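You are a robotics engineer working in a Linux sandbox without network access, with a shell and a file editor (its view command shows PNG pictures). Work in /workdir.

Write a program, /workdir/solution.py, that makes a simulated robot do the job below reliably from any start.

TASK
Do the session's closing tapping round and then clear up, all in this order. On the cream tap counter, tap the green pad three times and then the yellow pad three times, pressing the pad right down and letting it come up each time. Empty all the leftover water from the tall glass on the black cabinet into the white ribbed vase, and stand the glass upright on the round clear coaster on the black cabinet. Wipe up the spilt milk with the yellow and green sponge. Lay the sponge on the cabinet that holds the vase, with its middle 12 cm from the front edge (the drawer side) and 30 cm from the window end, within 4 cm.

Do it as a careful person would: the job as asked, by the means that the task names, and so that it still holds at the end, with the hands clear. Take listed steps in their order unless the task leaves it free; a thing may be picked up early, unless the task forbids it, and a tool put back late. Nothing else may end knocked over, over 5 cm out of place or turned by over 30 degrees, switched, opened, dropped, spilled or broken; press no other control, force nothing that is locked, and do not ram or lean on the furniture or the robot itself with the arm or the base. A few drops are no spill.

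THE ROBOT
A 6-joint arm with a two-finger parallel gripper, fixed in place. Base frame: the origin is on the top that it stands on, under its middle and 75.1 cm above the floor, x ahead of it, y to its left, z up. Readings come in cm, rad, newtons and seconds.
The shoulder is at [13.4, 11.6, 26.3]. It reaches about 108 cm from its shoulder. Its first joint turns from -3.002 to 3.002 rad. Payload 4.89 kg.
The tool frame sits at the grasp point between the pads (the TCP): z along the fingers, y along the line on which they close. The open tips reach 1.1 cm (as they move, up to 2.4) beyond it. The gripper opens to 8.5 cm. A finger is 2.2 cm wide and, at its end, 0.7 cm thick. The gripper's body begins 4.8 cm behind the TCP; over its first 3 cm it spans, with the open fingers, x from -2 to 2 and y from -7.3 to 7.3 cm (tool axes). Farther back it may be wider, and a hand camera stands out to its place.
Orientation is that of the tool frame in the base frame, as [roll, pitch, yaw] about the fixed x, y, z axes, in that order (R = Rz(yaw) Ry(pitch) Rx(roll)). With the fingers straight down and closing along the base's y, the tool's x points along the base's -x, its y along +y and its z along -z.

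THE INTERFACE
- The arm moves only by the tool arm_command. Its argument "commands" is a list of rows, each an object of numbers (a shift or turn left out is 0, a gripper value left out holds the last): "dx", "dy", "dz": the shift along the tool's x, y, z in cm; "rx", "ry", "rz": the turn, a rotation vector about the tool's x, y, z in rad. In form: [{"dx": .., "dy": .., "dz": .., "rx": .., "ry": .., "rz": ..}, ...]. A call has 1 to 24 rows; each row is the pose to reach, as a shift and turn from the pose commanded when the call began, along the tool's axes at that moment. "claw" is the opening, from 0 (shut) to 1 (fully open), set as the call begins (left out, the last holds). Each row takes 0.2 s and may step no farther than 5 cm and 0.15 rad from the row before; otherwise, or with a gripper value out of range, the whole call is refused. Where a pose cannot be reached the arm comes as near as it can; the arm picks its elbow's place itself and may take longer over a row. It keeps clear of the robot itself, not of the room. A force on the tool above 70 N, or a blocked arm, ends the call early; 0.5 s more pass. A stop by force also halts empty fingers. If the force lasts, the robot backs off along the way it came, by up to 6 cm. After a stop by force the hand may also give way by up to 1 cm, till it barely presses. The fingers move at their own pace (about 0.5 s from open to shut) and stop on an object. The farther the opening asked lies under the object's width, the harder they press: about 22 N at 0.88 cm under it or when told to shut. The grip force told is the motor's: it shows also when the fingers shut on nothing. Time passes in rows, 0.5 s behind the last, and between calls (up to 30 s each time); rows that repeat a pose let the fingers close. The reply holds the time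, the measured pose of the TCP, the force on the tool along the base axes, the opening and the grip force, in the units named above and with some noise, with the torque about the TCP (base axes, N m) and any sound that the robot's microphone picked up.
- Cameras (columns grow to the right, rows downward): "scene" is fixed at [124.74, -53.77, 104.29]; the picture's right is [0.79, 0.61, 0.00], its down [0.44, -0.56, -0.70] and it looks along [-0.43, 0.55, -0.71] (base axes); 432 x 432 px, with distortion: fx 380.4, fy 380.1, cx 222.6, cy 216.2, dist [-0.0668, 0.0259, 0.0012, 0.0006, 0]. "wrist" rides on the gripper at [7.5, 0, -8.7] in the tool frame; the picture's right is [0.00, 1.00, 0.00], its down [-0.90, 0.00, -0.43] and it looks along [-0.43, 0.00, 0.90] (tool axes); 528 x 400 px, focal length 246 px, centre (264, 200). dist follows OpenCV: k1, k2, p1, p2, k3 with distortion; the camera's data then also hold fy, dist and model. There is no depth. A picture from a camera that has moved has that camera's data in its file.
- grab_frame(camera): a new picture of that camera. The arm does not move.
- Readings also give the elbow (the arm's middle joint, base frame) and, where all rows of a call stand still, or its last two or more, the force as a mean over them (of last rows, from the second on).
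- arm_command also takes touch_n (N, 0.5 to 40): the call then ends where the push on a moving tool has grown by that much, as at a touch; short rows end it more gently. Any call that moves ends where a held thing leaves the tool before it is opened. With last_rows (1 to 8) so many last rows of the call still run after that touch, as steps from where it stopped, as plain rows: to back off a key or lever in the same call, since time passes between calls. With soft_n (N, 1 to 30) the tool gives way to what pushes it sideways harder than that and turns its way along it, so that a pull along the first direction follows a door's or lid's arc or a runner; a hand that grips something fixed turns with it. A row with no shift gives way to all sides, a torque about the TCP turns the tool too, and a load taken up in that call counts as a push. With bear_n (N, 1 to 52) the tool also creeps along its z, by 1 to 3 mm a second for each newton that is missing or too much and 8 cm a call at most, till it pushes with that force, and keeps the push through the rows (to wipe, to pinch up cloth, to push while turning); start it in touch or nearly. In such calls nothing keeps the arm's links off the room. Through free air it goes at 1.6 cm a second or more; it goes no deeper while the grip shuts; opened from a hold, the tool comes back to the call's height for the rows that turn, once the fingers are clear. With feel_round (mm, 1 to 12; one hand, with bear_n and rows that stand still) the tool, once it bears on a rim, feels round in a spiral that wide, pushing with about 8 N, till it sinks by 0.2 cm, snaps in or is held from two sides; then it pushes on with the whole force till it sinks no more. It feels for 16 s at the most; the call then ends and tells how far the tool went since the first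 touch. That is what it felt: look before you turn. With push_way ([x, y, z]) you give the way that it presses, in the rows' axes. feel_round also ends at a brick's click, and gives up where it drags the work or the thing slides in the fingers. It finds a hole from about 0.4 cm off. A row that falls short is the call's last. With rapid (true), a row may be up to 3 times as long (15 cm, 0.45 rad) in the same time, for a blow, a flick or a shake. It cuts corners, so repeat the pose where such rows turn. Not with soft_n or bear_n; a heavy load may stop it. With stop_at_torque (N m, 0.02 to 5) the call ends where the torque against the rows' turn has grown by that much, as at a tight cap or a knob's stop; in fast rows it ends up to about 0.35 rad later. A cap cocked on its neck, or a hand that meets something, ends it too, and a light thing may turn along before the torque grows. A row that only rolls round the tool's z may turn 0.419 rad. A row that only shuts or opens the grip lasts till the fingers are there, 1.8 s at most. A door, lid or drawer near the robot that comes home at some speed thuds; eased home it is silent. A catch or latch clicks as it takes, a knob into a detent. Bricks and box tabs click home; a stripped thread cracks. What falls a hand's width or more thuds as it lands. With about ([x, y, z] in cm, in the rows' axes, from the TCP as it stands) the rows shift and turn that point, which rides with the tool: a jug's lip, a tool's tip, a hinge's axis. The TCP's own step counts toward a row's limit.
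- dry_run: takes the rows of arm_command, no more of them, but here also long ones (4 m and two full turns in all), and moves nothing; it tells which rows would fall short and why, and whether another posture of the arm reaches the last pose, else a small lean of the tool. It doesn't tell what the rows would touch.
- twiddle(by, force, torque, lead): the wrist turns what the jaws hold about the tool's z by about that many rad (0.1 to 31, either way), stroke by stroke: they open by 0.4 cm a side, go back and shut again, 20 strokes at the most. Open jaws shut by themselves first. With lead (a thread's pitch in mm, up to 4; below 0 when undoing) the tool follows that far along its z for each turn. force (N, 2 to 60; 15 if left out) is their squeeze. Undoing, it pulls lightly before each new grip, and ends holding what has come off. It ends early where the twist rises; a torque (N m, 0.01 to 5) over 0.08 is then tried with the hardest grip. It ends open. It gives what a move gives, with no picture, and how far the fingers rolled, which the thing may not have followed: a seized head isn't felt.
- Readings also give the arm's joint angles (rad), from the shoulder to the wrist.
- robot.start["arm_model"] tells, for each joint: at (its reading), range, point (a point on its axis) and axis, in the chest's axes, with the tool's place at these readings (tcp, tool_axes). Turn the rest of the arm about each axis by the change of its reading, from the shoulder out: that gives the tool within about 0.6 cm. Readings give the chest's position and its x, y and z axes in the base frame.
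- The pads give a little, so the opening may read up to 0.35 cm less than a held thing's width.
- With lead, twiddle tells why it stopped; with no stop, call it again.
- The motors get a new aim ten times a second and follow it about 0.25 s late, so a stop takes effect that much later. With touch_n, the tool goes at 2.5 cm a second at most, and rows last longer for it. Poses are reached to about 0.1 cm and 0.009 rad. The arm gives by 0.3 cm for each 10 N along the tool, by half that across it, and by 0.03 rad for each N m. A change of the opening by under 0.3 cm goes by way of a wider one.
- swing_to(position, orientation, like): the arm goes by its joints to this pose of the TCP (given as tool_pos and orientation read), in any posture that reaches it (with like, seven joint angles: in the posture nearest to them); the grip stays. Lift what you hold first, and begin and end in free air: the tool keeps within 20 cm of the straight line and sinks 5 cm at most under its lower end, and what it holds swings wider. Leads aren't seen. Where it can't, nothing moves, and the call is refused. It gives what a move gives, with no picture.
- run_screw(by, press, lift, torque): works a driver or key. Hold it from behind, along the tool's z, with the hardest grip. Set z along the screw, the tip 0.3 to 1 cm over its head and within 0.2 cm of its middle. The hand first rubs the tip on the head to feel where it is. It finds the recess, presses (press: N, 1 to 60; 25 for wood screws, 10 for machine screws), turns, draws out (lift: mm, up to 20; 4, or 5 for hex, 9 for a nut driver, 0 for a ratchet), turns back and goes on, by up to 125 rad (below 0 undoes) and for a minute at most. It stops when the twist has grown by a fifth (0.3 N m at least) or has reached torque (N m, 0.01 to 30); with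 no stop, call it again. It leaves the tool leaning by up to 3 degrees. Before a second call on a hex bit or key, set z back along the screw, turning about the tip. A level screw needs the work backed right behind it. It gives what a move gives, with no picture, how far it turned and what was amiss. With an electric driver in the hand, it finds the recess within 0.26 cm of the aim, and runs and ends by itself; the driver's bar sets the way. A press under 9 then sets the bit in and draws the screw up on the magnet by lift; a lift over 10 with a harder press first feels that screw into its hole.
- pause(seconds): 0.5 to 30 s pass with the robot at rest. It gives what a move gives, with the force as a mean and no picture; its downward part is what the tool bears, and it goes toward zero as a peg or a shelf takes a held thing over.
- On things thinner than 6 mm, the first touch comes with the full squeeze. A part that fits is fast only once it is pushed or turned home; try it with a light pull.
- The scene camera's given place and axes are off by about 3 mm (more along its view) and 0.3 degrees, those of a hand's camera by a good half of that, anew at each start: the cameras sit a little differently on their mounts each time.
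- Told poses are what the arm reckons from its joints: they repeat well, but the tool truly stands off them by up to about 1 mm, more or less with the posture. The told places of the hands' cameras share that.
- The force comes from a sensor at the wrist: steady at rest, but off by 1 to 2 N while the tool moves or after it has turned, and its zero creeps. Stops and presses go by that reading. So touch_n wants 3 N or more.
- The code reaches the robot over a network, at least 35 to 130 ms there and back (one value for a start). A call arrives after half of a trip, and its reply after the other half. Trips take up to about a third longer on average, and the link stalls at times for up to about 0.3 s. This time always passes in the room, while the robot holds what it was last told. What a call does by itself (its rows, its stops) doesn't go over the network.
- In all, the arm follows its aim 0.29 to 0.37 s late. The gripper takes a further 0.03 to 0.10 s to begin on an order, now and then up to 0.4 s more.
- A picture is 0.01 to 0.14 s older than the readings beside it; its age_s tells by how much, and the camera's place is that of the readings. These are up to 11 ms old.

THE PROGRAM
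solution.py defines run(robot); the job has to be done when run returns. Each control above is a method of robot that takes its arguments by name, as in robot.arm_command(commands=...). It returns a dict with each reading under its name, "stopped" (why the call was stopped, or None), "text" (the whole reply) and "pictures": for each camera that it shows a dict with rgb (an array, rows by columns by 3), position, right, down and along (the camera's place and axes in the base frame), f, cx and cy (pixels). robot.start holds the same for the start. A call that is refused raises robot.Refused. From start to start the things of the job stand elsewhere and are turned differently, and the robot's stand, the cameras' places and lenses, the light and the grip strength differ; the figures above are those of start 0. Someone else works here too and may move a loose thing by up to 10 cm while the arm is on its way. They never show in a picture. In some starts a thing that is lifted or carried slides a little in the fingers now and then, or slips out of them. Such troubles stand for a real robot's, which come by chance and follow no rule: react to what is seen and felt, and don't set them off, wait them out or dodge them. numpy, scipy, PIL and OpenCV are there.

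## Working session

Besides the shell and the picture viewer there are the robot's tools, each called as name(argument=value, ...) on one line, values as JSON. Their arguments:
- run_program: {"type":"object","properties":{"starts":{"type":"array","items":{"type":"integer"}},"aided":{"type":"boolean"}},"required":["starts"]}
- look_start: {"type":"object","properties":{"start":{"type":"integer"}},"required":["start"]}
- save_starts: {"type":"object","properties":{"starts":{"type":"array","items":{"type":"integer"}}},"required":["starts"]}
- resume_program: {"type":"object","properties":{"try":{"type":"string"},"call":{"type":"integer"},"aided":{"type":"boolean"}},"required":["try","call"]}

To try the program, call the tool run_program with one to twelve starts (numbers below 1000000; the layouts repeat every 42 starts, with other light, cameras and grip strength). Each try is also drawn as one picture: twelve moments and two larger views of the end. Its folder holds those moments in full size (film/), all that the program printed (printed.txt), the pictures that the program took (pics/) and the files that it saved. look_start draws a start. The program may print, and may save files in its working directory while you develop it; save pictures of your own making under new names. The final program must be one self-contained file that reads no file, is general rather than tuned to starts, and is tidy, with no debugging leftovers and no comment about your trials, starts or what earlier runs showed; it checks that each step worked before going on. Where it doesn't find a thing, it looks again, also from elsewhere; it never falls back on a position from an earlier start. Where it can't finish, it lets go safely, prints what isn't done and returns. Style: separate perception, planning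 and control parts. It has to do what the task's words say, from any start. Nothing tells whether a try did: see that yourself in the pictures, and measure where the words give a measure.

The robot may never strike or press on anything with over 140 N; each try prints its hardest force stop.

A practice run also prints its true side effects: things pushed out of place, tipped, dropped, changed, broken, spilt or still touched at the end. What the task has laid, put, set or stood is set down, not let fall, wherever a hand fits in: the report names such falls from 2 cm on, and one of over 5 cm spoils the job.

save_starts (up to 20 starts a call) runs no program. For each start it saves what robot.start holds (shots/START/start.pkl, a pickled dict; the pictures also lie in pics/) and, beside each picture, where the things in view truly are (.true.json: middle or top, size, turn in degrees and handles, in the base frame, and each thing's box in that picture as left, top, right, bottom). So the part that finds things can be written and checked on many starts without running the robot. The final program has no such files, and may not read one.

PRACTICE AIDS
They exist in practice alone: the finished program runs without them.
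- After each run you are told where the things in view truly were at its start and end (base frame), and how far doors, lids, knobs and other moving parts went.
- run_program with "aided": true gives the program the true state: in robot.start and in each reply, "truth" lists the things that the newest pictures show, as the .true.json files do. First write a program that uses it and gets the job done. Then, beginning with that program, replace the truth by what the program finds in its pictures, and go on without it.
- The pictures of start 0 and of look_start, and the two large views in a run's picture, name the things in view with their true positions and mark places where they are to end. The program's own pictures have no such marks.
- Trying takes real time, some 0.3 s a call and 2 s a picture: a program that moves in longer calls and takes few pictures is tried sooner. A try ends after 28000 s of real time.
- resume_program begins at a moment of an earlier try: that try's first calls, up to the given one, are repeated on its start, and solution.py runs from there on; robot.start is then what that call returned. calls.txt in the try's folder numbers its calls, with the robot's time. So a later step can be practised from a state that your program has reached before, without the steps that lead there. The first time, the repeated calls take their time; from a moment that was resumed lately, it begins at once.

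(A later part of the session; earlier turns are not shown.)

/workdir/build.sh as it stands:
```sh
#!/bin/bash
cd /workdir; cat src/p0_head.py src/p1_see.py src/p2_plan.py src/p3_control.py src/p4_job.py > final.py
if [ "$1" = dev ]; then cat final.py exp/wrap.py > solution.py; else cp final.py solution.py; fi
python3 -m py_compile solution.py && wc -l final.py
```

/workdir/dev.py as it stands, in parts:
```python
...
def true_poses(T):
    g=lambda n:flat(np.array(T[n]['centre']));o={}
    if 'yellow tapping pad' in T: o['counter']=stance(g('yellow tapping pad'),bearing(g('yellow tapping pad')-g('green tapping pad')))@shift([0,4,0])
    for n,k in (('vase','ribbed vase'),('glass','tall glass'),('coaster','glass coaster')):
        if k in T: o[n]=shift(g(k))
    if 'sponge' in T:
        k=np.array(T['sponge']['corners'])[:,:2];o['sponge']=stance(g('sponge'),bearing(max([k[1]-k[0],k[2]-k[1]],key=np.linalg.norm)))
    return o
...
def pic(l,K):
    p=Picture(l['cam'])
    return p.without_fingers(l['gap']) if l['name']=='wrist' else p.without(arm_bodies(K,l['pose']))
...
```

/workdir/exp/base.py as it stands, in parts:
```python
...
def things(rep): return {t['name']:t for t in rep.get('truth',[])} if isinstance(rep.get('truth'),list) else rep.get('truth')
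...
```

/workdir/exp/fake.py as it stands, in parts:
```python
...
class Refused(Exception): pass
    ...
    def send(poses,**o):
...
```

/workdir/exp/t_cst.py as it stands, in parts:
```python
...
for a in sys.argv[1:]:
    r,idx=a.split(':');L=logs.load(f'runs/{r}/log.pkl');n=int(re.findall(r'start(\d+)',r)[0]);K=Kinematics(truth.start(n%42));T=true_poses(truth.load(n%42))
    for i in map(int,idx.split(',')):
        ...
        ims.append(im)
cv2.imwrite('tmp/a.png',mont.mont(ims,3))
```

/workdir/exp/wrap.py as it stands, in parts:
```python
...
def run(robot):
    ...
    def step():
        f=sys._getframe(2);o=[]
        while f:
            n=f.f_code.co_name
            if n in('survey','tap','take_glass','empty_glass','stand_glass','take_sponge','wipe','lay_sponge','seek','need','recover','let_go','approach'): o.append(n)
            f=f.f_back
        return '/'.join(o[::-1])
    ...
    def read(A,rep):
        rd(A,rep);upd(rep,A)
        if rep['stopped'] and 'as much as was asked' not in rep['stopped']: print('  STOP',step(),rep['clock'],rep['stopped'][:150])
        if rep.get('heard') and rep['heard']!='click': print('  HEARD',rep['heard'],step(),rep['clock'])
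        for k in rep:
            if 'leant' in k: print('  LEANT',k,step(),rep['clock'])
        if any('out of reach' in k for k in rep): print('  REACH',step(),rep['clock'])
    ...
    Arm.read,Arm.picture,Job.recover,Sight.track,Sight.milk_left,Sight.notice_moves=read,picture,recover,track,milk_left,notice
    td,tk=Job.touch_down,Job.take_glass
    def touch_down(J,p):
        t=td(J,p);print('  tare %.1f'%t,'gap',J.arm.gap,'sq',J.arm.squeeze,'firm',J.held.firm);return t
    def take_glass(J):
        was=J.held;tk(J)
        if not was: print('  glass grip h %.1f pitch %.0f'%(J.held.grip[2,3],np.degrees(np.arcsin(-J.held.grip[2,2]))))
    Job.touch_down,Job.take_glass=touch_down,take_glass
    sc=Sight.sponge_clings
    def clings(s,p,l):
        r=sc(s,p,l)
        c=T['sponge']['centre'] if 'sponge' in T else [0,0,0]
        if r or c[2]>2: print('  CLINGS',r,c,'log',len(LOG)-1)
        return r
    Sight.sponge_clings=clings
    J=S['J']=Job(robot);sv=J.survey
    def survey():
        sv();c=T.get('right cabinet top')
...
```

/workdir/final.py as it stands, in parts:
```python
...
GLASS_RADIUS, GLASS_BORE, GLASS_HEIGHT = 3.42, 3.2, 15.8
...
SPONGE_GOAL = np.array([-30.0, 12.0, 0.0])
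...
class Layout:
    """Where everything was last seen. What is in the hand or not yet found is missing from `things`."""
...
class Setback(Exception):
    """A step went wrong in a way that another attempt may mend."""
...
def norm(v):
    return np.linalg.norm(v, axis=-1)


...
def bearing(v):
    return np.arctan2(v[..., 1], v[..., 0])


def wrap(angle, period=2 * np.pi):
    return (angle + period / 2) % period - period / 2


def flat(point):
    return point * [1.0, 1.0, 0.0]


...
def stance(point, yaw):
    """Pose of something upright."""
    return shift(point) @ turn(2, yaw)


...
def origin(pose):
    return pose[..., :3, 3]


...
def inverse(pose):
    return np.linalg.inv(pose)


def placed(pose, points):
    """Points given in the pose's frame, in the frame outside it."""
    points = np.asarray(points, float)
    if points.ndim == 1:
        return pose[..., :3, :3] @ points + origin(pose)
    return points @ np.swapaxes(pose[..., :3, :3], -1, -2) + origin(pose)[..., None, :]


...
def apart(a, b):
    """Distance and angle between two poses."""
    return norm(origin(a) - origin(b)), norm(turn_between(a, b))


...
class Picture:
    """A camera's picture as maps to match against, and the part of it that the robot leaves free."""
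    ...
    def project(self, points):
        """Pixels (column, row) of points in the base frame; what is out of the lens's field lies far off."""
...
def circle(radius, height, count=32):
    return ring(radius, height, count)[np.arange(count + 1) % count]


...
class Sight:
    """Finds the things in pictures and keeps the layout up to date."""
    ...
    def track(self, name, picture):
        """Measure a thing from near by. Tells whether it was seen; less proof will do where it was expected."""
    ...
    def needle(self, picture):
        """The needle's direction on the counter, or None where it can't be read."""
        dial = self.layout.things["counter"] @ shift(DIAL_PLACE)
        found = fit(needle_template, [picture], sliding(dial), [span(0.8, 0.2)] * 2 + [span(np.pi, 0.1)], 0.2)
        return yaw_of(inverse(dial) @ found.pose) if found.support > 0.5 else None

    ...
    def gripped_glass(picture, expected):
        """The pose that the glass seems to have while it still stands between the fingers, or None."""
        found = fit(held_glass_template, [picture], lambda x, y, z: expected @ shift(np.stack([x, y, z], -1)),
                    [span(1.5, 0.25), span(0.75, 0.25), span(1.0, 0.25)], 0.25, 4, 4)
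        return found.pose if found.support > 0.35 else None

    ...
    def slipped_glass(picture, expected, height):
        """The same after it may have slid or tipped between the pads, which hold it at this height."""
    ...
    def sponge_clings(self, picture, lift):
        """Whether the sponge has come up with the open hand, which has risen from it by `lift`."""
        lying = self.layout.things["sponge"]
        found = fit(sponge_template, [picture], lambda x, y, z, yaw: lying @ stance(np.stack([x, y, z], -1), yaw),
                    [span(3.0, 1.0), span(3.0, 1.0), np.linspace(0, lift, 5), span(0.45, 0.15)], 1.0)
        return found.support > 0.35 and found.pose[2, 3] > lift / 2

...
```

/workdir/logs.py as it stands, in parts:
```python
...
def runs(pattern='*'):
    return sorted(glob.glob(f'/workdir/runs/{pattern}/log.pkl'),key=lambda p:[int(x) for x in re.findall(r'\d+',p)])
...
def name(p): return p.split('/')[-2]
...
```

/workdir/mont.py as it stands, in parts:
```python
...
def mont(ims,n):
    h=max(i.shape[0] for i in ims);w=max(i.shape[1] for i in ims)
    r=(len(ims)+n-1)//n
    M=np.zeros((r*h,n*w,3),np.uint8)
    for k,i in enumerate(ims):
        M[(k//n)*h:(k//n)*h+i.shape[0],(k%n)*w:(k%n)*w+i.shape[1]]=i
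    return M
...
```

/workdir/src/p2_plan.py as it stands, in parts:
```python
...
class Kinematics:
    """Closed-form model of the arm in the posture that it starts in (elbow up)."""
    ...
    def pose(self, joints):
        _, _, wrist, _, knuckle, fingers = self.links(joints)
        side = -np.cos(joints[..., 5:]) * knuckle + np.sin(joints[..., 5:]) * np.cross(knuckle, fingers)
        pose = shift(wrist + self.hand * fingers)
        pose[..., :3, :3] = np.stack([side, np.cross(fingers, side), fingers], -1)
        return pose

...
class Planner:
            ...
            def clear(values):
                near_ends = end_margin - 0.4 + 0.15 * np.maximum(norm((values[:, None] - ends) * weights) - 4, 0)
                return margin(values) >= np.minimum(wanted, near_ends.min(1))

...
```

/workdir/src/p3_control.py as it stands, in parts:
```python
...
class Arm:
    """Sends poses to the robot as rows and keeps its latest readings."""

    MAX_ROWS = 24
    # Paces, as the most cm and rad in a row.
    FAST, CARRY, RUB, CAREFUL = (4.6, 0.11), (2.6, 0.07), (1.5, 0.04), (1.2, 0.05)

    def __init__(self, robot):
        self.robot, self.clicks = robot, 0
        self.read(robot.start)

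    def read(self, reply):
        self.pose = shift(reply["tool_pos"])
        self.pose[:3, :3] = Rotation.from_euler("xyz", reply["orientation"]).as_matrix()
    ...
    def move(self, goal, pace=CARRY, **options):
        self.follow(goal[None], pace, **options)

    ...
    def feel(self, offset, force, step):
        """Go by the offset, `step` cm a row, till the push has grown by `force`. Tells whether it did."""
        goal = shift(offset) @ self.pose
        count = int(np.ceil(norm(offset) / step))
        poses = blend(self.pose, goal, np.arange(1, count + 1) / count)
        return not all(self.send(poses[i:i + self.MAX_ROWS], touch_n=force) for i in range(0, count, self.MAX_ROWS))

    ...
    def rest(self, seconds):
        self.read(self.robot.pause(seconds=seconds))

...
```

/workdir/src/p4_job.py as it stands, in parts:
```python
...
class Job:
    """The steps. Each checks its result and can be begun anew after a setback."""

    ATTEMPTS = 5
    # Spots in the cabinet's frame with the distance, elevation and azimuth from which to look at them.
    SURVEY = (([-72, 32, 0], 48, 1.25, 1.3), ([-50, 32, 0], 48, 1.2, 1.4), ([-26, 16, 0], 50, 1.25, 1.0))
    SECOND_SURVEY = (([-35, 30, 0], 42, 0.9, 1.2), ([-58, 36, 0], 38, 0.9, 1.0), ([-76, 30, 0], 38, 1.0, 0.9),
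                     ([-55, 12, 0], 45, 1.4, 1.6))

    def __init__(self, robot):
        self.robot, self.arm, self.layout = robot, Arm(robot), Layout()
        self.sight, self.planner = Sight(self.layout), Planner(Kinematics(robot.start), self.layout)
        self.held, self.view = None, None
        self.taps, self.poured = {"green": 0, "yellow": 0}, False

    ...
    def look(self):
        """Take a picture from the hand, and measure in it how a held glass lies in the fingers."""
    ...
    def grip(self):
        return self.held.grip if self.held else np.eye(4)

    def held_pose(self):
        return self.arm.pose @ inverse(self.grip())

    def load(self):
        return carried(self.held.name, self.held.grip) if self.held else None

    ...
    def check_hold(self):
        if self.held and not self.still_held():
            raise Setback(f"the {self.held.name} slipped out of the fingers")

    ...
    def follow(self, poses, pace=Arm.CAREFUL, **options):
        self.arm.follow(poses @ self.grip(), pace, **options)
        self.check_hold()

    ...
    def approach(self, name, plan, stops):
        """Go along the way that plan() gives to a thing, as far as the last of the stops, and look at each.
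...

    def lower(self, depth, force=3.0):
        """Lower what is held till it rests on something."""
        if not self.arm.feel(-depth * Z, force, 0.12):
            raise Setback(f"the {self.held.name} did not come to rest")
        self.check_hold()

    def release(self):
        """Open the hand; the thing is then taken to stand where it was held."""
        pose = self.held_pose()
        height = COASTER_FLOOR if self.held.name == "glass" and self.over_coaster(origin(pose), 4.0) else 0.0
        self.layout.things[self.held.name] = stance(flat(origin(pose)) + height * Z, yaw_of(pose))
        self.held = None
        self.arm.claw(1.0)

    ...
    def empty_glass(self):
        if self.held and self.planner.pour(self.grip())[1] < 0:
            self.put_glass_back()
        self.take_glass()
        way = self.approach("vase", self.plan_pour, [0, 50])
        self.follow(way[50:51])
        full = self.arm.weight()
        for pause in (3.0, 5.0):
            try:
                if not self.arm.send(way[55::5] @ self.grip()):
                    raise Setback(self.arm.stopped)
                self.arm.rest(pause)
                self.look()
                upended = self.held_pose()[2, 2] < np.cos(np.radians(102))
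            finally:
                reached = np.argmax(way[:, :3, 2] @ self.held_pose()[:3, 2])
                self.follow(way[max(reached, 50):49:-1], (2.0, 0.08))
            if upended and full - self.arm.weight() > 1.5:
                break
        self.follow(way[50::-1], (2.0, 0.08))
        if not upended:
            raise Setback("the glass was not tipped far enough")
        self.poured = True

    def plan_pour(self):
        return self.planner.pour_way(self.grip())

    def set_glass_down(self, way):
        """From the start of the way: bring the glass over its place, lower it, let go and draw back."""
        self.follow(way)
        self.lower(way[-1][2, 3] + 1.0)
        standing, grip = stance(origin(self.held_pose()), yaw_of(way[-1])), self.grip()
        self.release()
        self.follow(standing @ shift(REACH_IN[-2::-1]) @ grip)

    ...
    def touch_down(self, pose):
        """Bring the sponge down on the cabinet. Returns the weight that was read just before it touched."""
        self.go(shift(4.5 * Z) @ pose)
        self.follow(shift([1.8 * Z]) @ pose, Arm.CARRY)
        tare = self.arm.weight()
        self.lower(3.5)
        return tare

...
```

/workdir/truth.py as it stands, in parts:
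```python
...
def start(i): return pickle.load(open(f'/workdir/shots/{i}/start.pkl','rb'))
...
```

```bash
cd /workdir; cat > exp/t_checks.py <<'E'
from dev import *
import dev,sys,re
R={};F=[]
of=dev.fit
def spy(*a,**k):
    f=of(*a,**k);F.append(f);return f
dev.fit=spy
def add(k,*v): R.setdefault(k,[]).append((run,)+v)
for p in logs.runs(sys.argv[1]):
    run=logs.name(p);L=logs.load(p);n=int(re.findall(r'start(\d+)',p)[0]);K=Kinematics(truth.start(n%42));T=true_poses(truth.load(n%42))
    for i,l in enumerate(L):
        if l['name']!='wrist': continue
        lay=Layout(**l['layout']);S=Sight(lay);t=l['tag'];h=l['held'];F.clear()
        if t.endswith('take_glass') and not h:
            st=stance(origin(lay.things['glass']),bearing(l['pose'][:3,2]));S.gripped_glass(Picture(l['cam']),st);add('gripped',F[-1].support,norm(origin(F[-1].pose)-origin(st)),abs(l['gap']-6.84))
        elif h and h['name']=='glass':
            e=l['pose']@inverse(h['grip'])@inverse(h['bias']);r=S.slipped_glass(Picture(l['cam']),e,h['grip'][2,3])
            d=(9,9) if r is None else apart(r,e)
            add('held '+t.split('/')[0][:5]+'/'+t.split('/')[-1][:5],F[0].support,F[1].support-F[0].support,d[0],d[1])
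        elif t=='stand_glass':
            P=pic(l,K);ok=S.track('glass',P);g=F[-1];last=lay.things['coaster'];ok2=S.track('coaster',P);c=F[-1]
            add('stood glass',g.support,norm(flat(origin(g.pose)-origin(T['coaster']))));add('stood coaster',c.support,norm(origin(lay.things['coaster'])-origin(T['coaster'])),norm(flat(origin(lay.things['coaster'])-origin(lay.things['glass']))))
        elif t in('wipe','lay_sponge') and not h and 'sponge' in lay.things:
            S.sponge_clings(pic(l,K),4.5);add('clings',F[-1].support,F[-1].pose[2,3])
        elif t=='lay_sponge/seek':
            S.track('sponge',pic(l,K));add('laid',F[-1].support,norm(origin(F[-1].pose)-placed(lay.cabinet,SPONGE_GOAL)))
        elif t=='tap':
            S.needle(pic(l,K));add('needle',F[-1].support)
for k,v in R.items():
    a=np.array([x[1:] for x in v],float);print(k,len(v))
    for c in range(a.shape[1]):
        o=np.argsort(a[:,c]);print('   col',c,'low',a[o[:4],c].round(2),v[o[0]][0],'med %.2f'%np.median(a[:,c]),'high',a[o[-4:],c].round(2),v[o[-1]][0])
E
(./py exp/t_checks.py '03[89]*' > tmp/s1.txt & ./py exp/t_checks.py '040*' > tmp/s2.txt; wait); cat tmp/s1.txt; echo; cat tmp/s2.txt; sed -n 60,75p runs/040_start341858/calls.txt
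```

```text
needle 132
   col 0 low [0.62 0.64 0.66 0.66] 039_start1715 med 0.77 high [0.81 0.81 0.82 0.82] 039_start1917
gripped 22
   col 0 low [0.58 0.59 0.61 0.61] 039_start1008 med 0.68 high [0.72 0.72 0.73 0.75] 039_start1917
   col 1 low [0.03 0.05 0.16 0.16] 039_start1715 med 0.28 high [0.71 0.77 0.91 1.2 ] 039_start1917
   col 2 low [0.   0.03 0.03 0.03] 039_start2018 med 0.08 high [0.16 0.16 0.17 0.21] 038_start60
held empty/take_ 22
   col 0 low [0.55 0.58 0.6  0.6 ] 038_start52 med 0.68 high [0.71 0.71 0.72 0.74] 039_start1311
   col 1 low [-0.06 -0.02 -0.01 -0.  ] 039_start1715 med 0.00 high [0.03 0.03 0.04 0.05] 038_start22
   col 2 low [0.   0.02 0.02 0.02] 039_start1210 med 0.04 high [0.13 0.14 0.16 0.22] 038_start17
   col 3 low [0. 0. 0. 0.] 038_start14 med 0.00 high [0. 0. 0. 0.] 039_start2119
held empty/appro 55
   col 0 low [0.42 0.43 0.43 0.43] 038_start52 med 0.55 high [0.67 0.69 0.7  0.71] 038_start34
   col 1 low [0. 0. 0. 0.] 038_start35 med 0.02 high [0.08 0.1  0.18 0.19] 038_start37
   col 2 low [0.   0.   0.02 0.02] 039_start1816 med 0.08 high [0.34 0.36 0.89 0.99] 038_start37
   col 3 low [0. 0. 0. 0.] 038_start14 med 0.00 high [0.   0.   0.08 0.08] 038_start37
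held empty/empty 21
   col 0 low [0.49 0.5  0.51 0.51] 039_start1008 med 0.55 high [0.63 0.63 0.64 0.64] 038_start14
   col 1 low [-0.03 -0.    0.    0.  ] 039_start1412 med 0.01 high [0.04 0.06 0.07 0.09] 038_start60
   col 2 low [0.02 0.02 0.03 0.03] 039_start1513 med 0.08 high [0.23 0.28 0.3  0.32] 038_start17
   col 3 low [0. 0. 0. 0.] 038_start14 med 0.00 high [0. 0. 0. 0.] 039_start2119
held stand/appro 44
   col 0 low [0.39 0.43 0.44 0.44] 039_start1816 med 0.57 high [0.69 0.71 0.71 0.73] 038_start82
   col 1 low [-0.08 -0.04  0.    0.  ] 038_start34 med 0.02 high [0.07 0.08 0.09 0.19] 039_start1816
   col 2 low [0.   0.   0.   0.02] 038_start61 med 0.08 high [0.53 0.62 0.8  1.08] 038_start60
   col 3 low [0. 0. 0. 0.] 038_start14 med 0.00 high [0.   0.   0.   0.04] 039_start1816
stood glass 21
   col 0 low [0.51 0.55 0.56 0.57] 039_start1816 med 0.64 high [0.68 0.68 0.71 0.71] 038_start61
   col 1 low [0.14 0.16 0.24 0.26] 038_start34 med 0.58 high [0.75 0.92 1.05 1.08] 039_start1513
stood coaster 21
   col 0 low [0.4  0.45 0.53 0.53] 039_start2119 med 0.56 high [0.58 0.59 0.6  0.63] 039_start1513
   col 1 low [0.06 0.06 0.07 0.07] 038_start22 med 0.19 high [0.29 0.31 0.32 0.37] 038_start82
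   col 2 low [0.17 0.29 0.3  0.31] 038_start35 med 0.57 high [0.89 0.9  0.9  1.05] 039_start1513
clings 36
   col 0 low [0.53 0.53 0.57 0.66] 038_start61 med 0.79 high [0.82 0.82 0.82 0.82] 039_start1513
   col 1 low [-0.42 -0.28 -0.28 -0.14] 038_start60 med 0.21 high [0.42 0.42 0.56 0.56] 039_start1917
laid 21
   col 0 low [0.69 0.7  0.71 0.72] 039_start1715 med 0.74 high [0.76 0.76 0.76 0.77] 038_start14
   col 1 low [0.03 0.04 0.04 0.1 ] 039_start1008 med 0.15 high [0.37 0.37 0.4  0.57] 038_start22

needle 72
   col 0 low [0.65 0.67 0.67 0.68] 040_start354063 med 0.75 high [0.8 0.8 0.8 0.8] 040_start643321
gripped 12
   col 0 low [0.58 0.61 0.62 0.66] 040_start495940 med 0.70 high [0.72 0.73 0.75 0.77] 040_start158311
   col 1 low [0.12 0.15 0.19 0.21] 040_start648076 med 0.29 high [0.51 0.52 0.7  1.  ] 040_start218370
   col 2 low [0.04 0.04 0.05 0.05] 040_start345248 med 0.08 high [0.12 0.16 0.17 0.17] 040_start643321
held empty/take_ 12
   col 0 low [0.53 0.58 0.59 0.6 ] 040_start42426 med 0.68 high [0.71 0.72 0.75 0.76] 040_start514179
   col 1 low [0. 0. 0. 0.] 040_start218370 med 0.00 high [0.01 0.01 0.02 0.12] 040_start42426
   col 2 low [0.02 0.02 0.02 0.02] 040_start495940 med 0.03 high [0.04 0.05 0.05 0.42] 040_start42426
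   col 3 low [0. 0. 0. 0.] 040_start73889 med 0.00 high [0.   0.   0.   0.03] 040_start42426
held empty/appro 26
   col 0 low [0.36 0.44 0.46 0.46] 040_start643321 med 0.58 high [0.67 0.67 0.68 0.71] 040_start648076
   col 1 low [0. 0. 0. 0.] 040_start73889 med 0.02 high [0.04 0.05 0.06 0.12] 040_start643321
   col 2 low [0.   0.02 0.03 0.03] 040_start648076 med 0.09 high [0.14 0.33 0.38 1.13] 040_start643321
   col 3 low [0. 0. 0. 0.] 040_start42426 med 0.00 high [0.   0.   0.   0.12] 040_start643321
held empty/empty 12
   col 0 low [0.47 0.47 0.49 0.5 ] 040_start218370 med 0.53 high [0.55 0.63 0.63 0.66] 040_start42426
   col 1 low [-0.02  0.    0.    0.  ] 040_start73889 med 0.04 high [0.07 0.08 0.15 0.17] 040_start345248
   col 2 low [0.02 0.03 0.03 0.04] 040_start341858 med 0.11 high [0.13 0.19 0.64 1.06] 040_start643321
   col 3 low [0. 0. 0. 0.] 040_start42426 med 0.00 high [0.   0.   0.05 0.06] 040_start643321
held stand/appro 34
   col 0 low [0.4  0.42 0.48 0.48] 040_start218370 med 0.57 high [0.66 0.66 0.7  0.74] 040_start345248
   col 1 low [0. 0. 0. 0.] 040_start73889 med 0.01 high [0.07 0.07 0.09 0.12] 040_start158311
   col 2 low [0.02 0.02 0.02 0.02] 040_start643321 med 0.07 high [0.26 0.28 0.43 0.45] 040_start158311
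   col 3 low [0. 0. 0. 0.] 040_start42426 med 0.00 high [0.   0.   0.   0.04] 040_start158311
held stand/seek 6
   col 0 low [0.6  0.62 0.63 0.64] 040_start354063 med 0.63 high [0.63 0.64 0.66 0.69] 040_start354063
   col 1 low [0.   0.01 0.01 0.02] 040_start42426 med 0.02 high [0.01 0.02 0.05 0.05] 040_start354063
   col 2 low [0.02 0.03 0.04 0.1 ] 040_start354063 med 0.07 high [0.04 0.1  0.1  0.14] 040_start354063
   col 3 low [0. 0. 0. 0.] 040_start42426 med 0.00 high [0. 0. 0. 0.] 040_start354063
stood glass 11
   col 0 low [0.44 0.49 0.52 0.55] 040_start218370 med 0.57 high [0.59 0.61 0.64 0.68] 040_start514179
   col 1 low [0.06 0.06 0.26 0.29] 040_start648076 med 0.43 high [0.57 0.61 0.86 0.96] 040_start341858
stood coaster 11
   col 0 low [0.51 0.52 0.52 0.52] 040_start495940 med 0.53 high [0.55 0.55 0.56 0.58] 040_start345248
   col 1 low [0.13 0.15 0.2  0.21] 040_start731981 med 0.28 high [0.34 0.35 0.35 0.41] 040_start73889
   col 2 low [0.16 0.17 0.2  0.44] 040_start495940 med 0.46 high [0.69 0.74 0.75 0.78] 040_start341858
clings 13
   col 0 low [0.63 0.65 0.66 0.66] 040_start731981 med 0.74 high [0.8  0.8  0.81 0.81] 040_start514179
   col 1 low [-0.42  0.    0.    0.14] 040_start648076 med 0.14 high [0.28 0.42 0.42 0.56] 040_start345248
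laid 11
   col 0 low [0.72 0.73 0.73 0.73] 040_start158311 med 0.74 high [0.76 0.76 0.76 0.77] 040_start514179
   col 1 low [0.04 0.05 0.09 0.17] 040_start42426 med 0.21 high [0.28 0.3  0.31 0.39] 040_start218370
60 84.7 s arm_command
61 86.4 s arm_command
62 86.5 s grab_frame
63 88.9 s arm_command
64 89.0 s grab_frame
65 94.2 s arm_command
66 94.3 s grab_frame
67 97.1 s arm_command
68 97.2 s grab_frame
69 99.8 s arm_command
70 101.7 s arm_command
71 101.8 s grab_frame
72 103.4 s arm_command
73 103.5 s grab_frame
74 103.7 s grab_frame
75 108.9 s arm_command
```

```bash
cd /workdir; cat > exp/t_held2.py <<'E'
from dev import *
import dev,sys,re,mont
F=[];of=dev.fit
def spy(*a,**k):
    f=of(*a,**k);F.append(f);return f
dev.fit=spy
ims=[]
for r in sys.argv[1:]:
    L=logs.load(f'runs/{r}/log.pkl')
    for i,l in enumerate(L):
        h=l['held']
        if l['name']=='wrist' and h and h['name']=='glass':
            F.clear();e=l['pose']@inverse(h['grip'])@inverse(h['bias']);P=Picture(l['cam']);s=Sight.slipped_glass(P,e,h['grip'][2,3])
            g=lambda f:'%.2f rel %s tip %.2f'%(f.support,origin(inverse(l['pose'])@f.pose).round(1),np.arcsin((inverse(e)@f.pose)[0,2]))
            tr=l['truth'].get('tall glass')
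            print(r,i,l['tag'][:22],'gap',l['gap'],'| slid',g(F[0]),'| tipped',g(F[1]),'' if not tr else placed(inverse(l['pose']),tr['centre']).round(1))
            im=l['cam']['rgb'][20:330,100:430,::-1].copy();im=cv2.resize(im,None,fx=1.4,fy=1.4)
            for f,c in ((F[0],(0,255,0)),(F[1],(0,0,255))):
                for u in P.project(placed(f.pose,circle(3.31,GLASS_HEIGHT,24))): cv2.circle(im,tuple(int(round(x)) for x in (u-[100,20])*1.4),1,c,-1)
            cv2.putText(im,f'{r[-6:]} {i}',(5,15),0,0.5,(0,255,255),1);ims.append(im)
cv2.imwrite('tmp/a.png',mont.mont(ims[:16],4))
E
./py exp/t_held2.py 040_start643321 038_start37 038_start60
```

```text
040_start643321 30 empty_glass/take_glass gap 6.67 | slid 0.70 rel [-8.6 -0.1  3.7] tip 0.00 | tipped 0.70 rel [-8.7 -0.1  3.6] tip 0.00 
040_start643321 32 empty_glass/approach gap 6.67 | slid 0.44 rel [-8.7 -0.1  4. ] tip 0.00 | tipped 0.50 rel [-8.5 -0.1  4.6] tip -0.05 
040_start643321 33 empty_glass/approach gap 6.65 | slid 0.36 rel [-8.8 -0.1  3.5] tip 0.00 | tipped 0.48 rel [-8.2 -0.1  5. ] tip -0.12 
040_start643321 35 empty_glass/approach gap 6.65 | slid 0.51 rel [-8.2 -0.1  5.2] tip 0.00 | tipped 0.51 rel [-8.3 -0.1  5. ] tip 0.01 
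040_start643321 36 empty_glass/approach gap 6.65 | slid 0.46 rel [-8.2 -0.1  5.1] tip -0.00 | tipped 0.51 rel [-7.7 -0.1  5.8] tip -0.06 
040_start643321 37 empty_glass gap 6.65 | slid 0.55 rel [-8.2 -0.1  4.9] tip 0.00 | tipped 0.70 rel [-8.5 -0.1  4.1] tip 0.06 
040_start643321 39 stand_glass/approach gap 6.65 | slid 0.51 rel [-8.5 -0.1  4.3] tip 0.00 | tipped 0.52 rel [-8.5 -0.1  4.3] tip -0.00 
040_start643321 40 stand_glass/approach gap 6.65 | slid 0.51 rel [-8.5 -0.1  4.3] tip -0.00 | tipped 0.51 rel [-8.5 -0.1  4.3] tip -0.00 
038_start37 30 empty_glass/take_glass gap 6.68 | slid 0.62 rel [-9.1  0.   3.2] tip -0.00 | tipped 0.62 rel [-9.1  0.   3.2] tip -0.00 [-1.5 -0.   0.7]
038_start37 32 empty_glass/approach gap 6.68 | slid 0.53 rel [-9.2  0.   3.3] tip 0.00 | tipped 0.58 rel [-9.1  0.   3.6] tip -0.02 [-1.6  0.   0.7]
038_start37 33 empty_glass/approach gap 6.68 | slid 0.45 rel [-9.7  0.   3.4] tip 0.00 | tipped 0.64 rel [-9.4  0.   4.2] tip -0.08 [-2.  0.  1.]
038_start37 35 empty_glass/approach gap 6.68 | slid 0.58 rel [-9.3  0.   4.3] tip 0.00 | tipped 0.62 rel [-9.2  0.   4.9] tip -0.04 [-1.9  0.1  1. ]
038_start37 36 empty_glass/approach gap 6.68 | slid 0.57 rel [-9.4  0.   4.3] tip 0.00 | tipped 0.57 rel [-9.4  0.   4.3] tip -0.00 [-1.9  0.   1. ]
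038_start37 37 empty_glass gap 6.68 | slid 0.55 rel [-9.5  0.   4.4] tip 0.00 | tipped 0.59 rel [-9.3  0.   5. ] tip -0.03 [-1.9 -0.1  0.9]
038_start37 39 stand_glass/approach gap 6.68 | slid 0.44 rel [-9.3  0.   4.3] tip -0.00 | tipped 0.48 rel [-9.2  0.   4.9] tip -0.04 [-1.9 -0.   1. ]
038_start37 40 stand_glass/approach gap 6.68 | slid 0.48 rel [-9.4  0.   4.1] tip -0.00 | tipped 0.50 rel [-9.2  0.   4.9] tip -0.04 [-1.9  0.   0.9]
038_start60 30 empty_glass/take_glass gap 6.63 | slid 0.60 rel [-8.7  0.3  4. ] tip -0.00 | tipped 0.58 rel [-8.7  0.3  3.8] tip 0.02 [-1.5  0.   0.5]
038_start60 32 empty_glass/approach gap 6.63 | slid 0.64 rel [-8.7  0.3  4.1] tip 0.00 | tipped 0.67 rel [-8.6  0.3  4.3] tip -0.01 [-1.6  0.   0.5]
038_start60 33 empty_glass/approach gap 6.63 | slid 0.44 rel [-9.2  0.3  4.3] tip 0.00 | tipped 0.62 rel [-8.8  0.3  5. ] tip -0.07 [-2.  -0.   0.8]
038_start60 35 empty_glass/approach gap 6.63 | slid 0.63 rel [-8.8  0.3  5. ] tip -0.00 | tipped 0.65 rel [-8.8  0.3  5.1] tip -0.01 [-2.   0.   0.8]
038_start60 36 empty_glass/approach gap 6.67 | slid 0.55 rel [-9.   0.3  4.9] tip 0.00 | tipped 0.59 rel [-8.8  0.3  5.5] tip -0.03 [-2.1  0.   1. ]
038_start60 37 empty_glass gap 6.67 | slid 0.51 rel [-9.1  0.3  5.2] tip -0.00 | tipped 0.59 rel [-8.8  0.3  5.6] tip -0.04 [-2.1 -0.   1. ]
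038_start60 39 stand_glass/approach gap 6.67 | slid 0.46 rel [-10.1   0.3   5.6] tip 0.00 | tipped 0.53 rel [-9.8  0.3  6. ] tip -0.04 [-3.2 -0.   1.7]
038_start60 40 stand_glass/approach gap 6.67 | slid 0.50 rel [-10.1   0.3   5.6] tip 0.00 | tipped 0.56 rel [-9.9  0.3  5.9] tip -0.03 [-3.1  0.   1.7]
```

View /workdir/tmp/a.png

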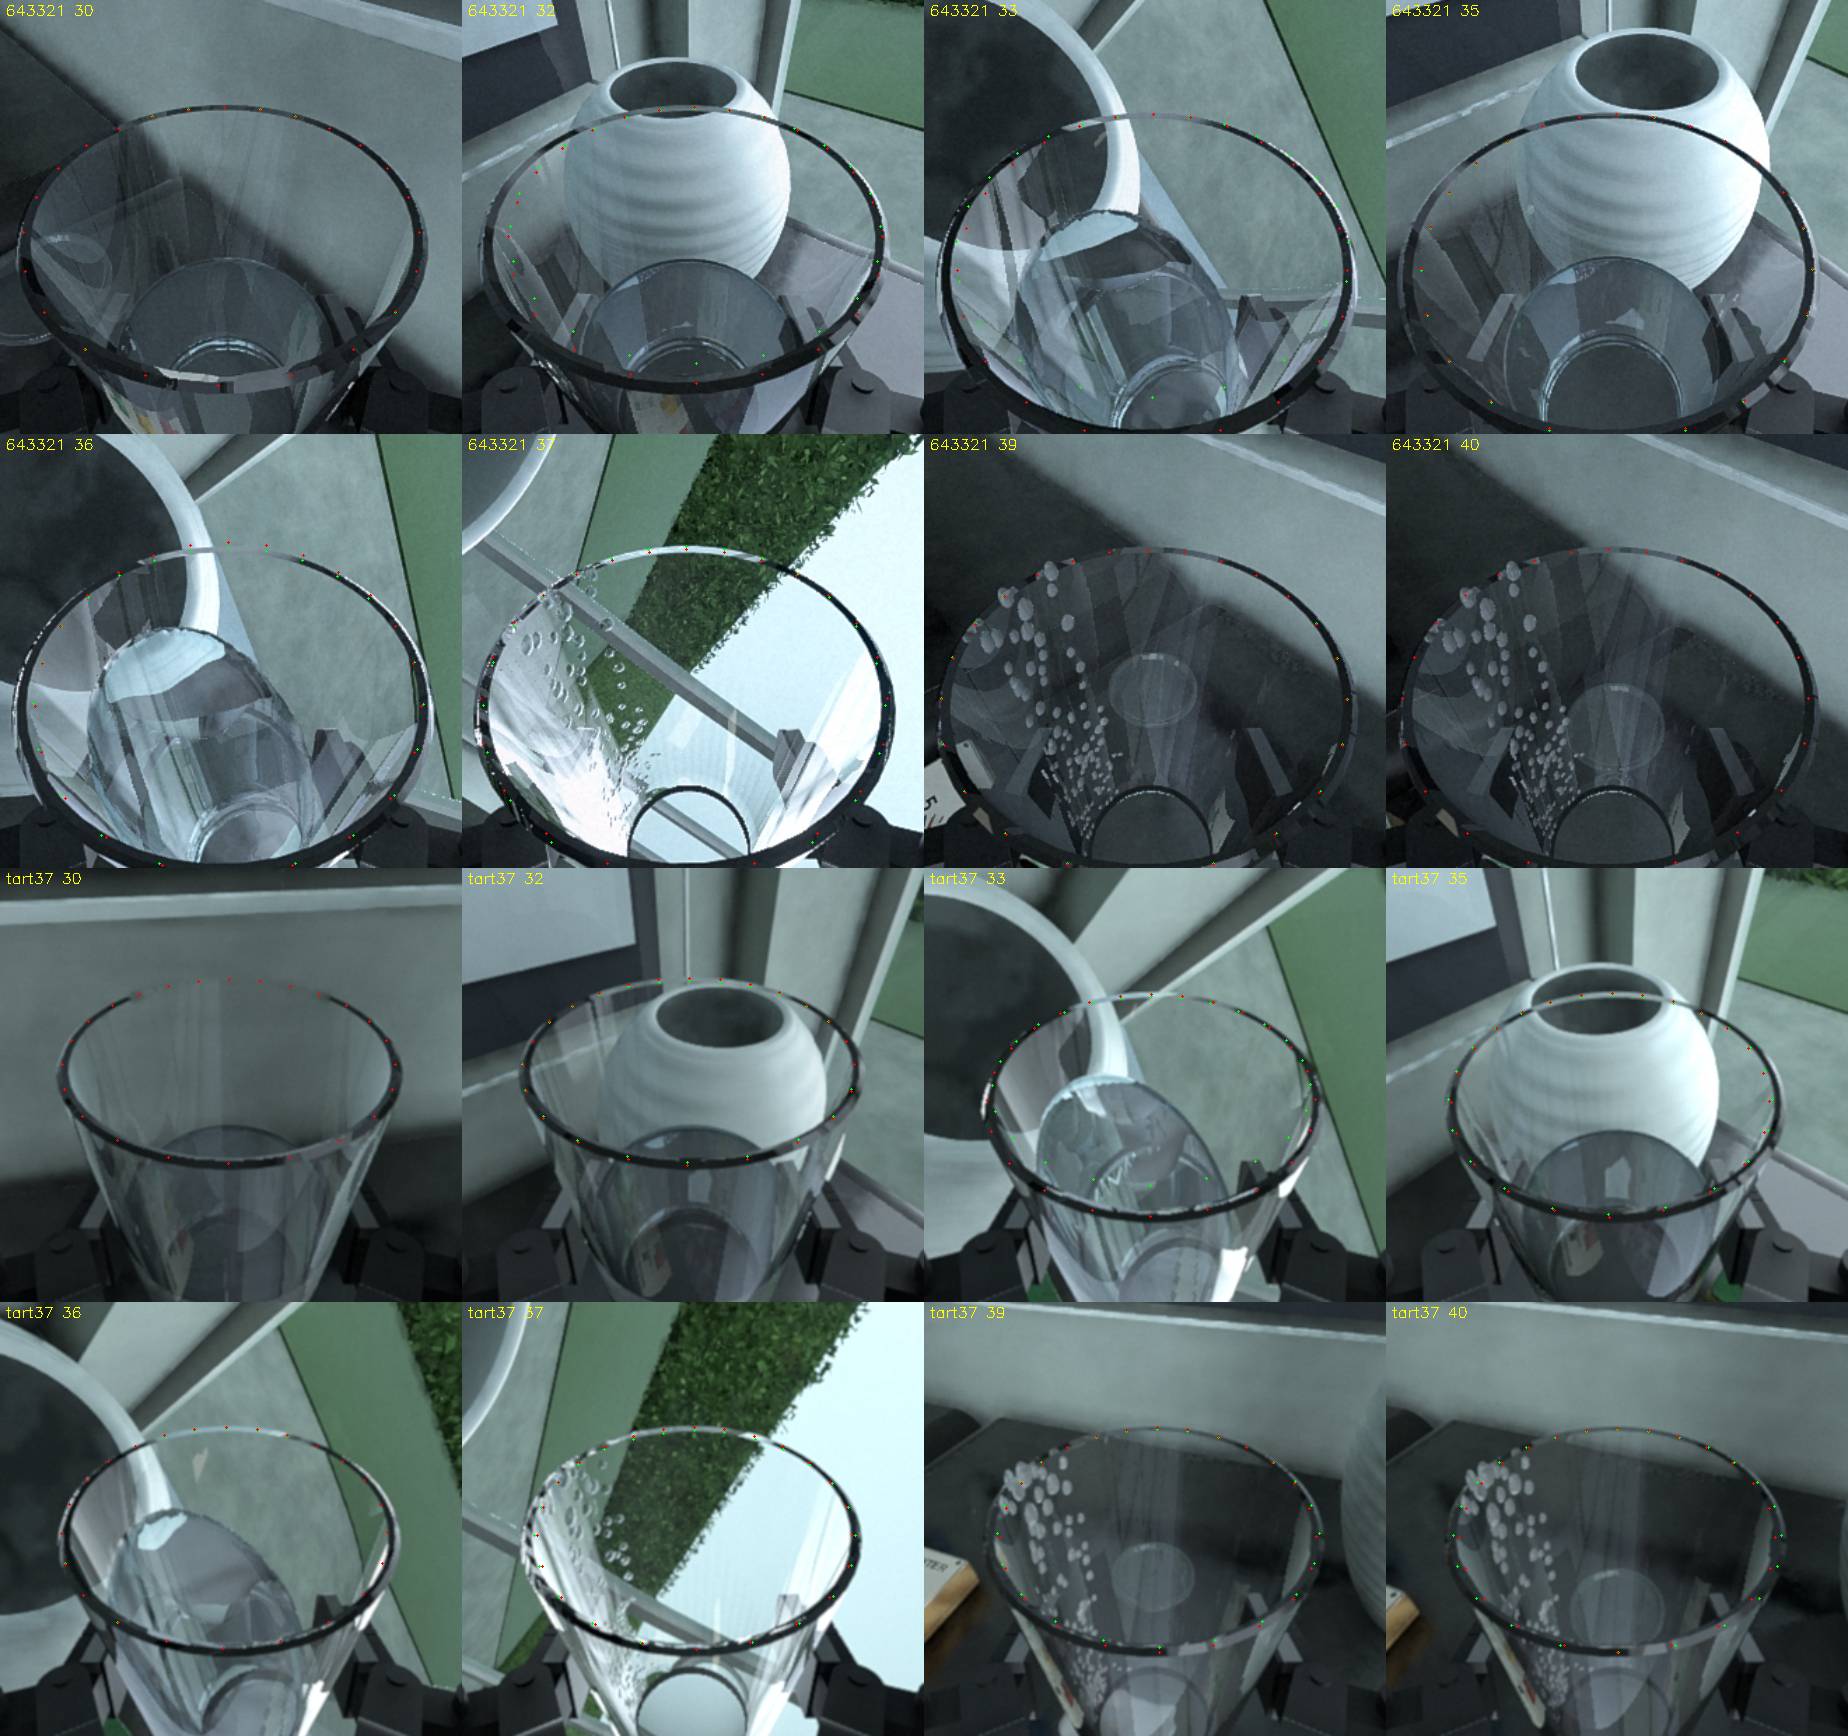

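```bash
cd /workdir; python3 - <<'E'
s=open('src/p4_job.py').read()
old=s[s.index("    def lower(self"):s.index("    def release(self")]
new='''    def lower(self):
        """Lower what is held till it rests on something. A touch well above the top has to show twice."""
        for _ in range(2):
            if not self.arm.feel(-(max(self.held_pose()[2, 3], 0.0) + 1.5) * Z, 3.0, 0.12):
                raise Setback(f"the {self.held.name} did not come to rest")
            if self.held_pose()[2, 3] < 1.2:
                break
        self.check_hold()

'''
s=s.replace(old,new)
s=s.replace("self.lower(3.5)","self.lower()")
old=s[s.index("        way = self.approach(\"vase\""):s.index("    def plan_pour(")]
new='''        way = self.approach("vase", self.plan_pour, [0, self.BRIMMING]) @ self.grip()
        tipping = way[self.BRIMMING:]
        self.arm.move(tipping[0], Arm.CAREFUL)
        full = self.arm.weight()
        for pause in (3.0, 5.0):
            try:
                if not self.arm.send(tipping[5::5]):
                    raise Setback(self.arm.stopped)
                self.arm.rest(pause)
                self.look()
                upended = self.held_pose()[2, 2] < np.cos(np.radians(102))
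            finally:
                self.arm.follow(tipping[apart(tipping, self.arm.pose)[1].argmin()::-1], Arm.TIP)
            if upended and full - self.arm.weight() > 1.5:
                break
        self.arm.follow(way[self.BRIMMING::-1], Arm.TIP)
        self.check_hold()
        if not upended:
            raise Setback("the glass was not tipped far enough")
        self.poured = True

'''
s=s.replace(old,new)
s=s.replace('''        self.follow(way)
        self.lower(way[-1][2, 3] + 1.0)
''','''        self.follow(way[:-1])
        self.look()
        self.follow(way[-2:])
        self.lower()
''')
s=s.replace('''    ATTEMPTS = 5
''','''    ATTEMPTS = 5
    # The tilt of the glass (degrees) at which the water nears its lip, and the aim is checked for the last time.
    BRIMMING = 50
''')
open('src/p4_job.py','w').write(s)
s=open('src/p3_control.py').read()
s=s.replace("FAST, CARRY, RUB, CAREFUL = (4.6, 0.11), (2.6, 0.07), (1.5, 0.04), (1.2, 0.05)","FAST, CARRY, TIP, RUB, CAREFUL = (4.6, 0.11), (2.6, 0.07), (2.0, 0.08), (1.5, 0.04), (1.2, 0.05)")
open('src/p3_control.py','w').write(s)
s=open('exp/wrap.py').read()
s=s.replace("    sc=Sight.sponge_clings\n","""    lo,wt=Job.lower,Arm.weight;WT=[]
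    def lower(J):
        lo(J);print('  rest',J.held.name,'%.1f'%J.held_pose()[2,3],end=';')
    def weight(A):
        w=wt(A)
        if 'empty_glass' in step():
            WT.append(w)
            if len(WT)>1: print('  poured %.2f N'%(WT[0]-w))
        return w
    Job.lower,Arm.weight=lower,weight
    sc=Sight.sponge_clings
""")
open('exp/wrap.py','w').write(s)
E
./build.sh dev; ./py exp/fake.py 4 5 0 3 6 13 18 35
```

```text
1575 final.py
 3/4 ok t 189 picks 1 minmargin 0.1  
 6/4 ok t 192 picks 1 minmargin 0.7  
13/4 ok t 190 picks 1 minmargin 0.1  
18/4 ok t 228 picks 2 minmargin 0.1  
35/4 ok t 220 picks 2 minmargin 0.6  
5 of 5
```

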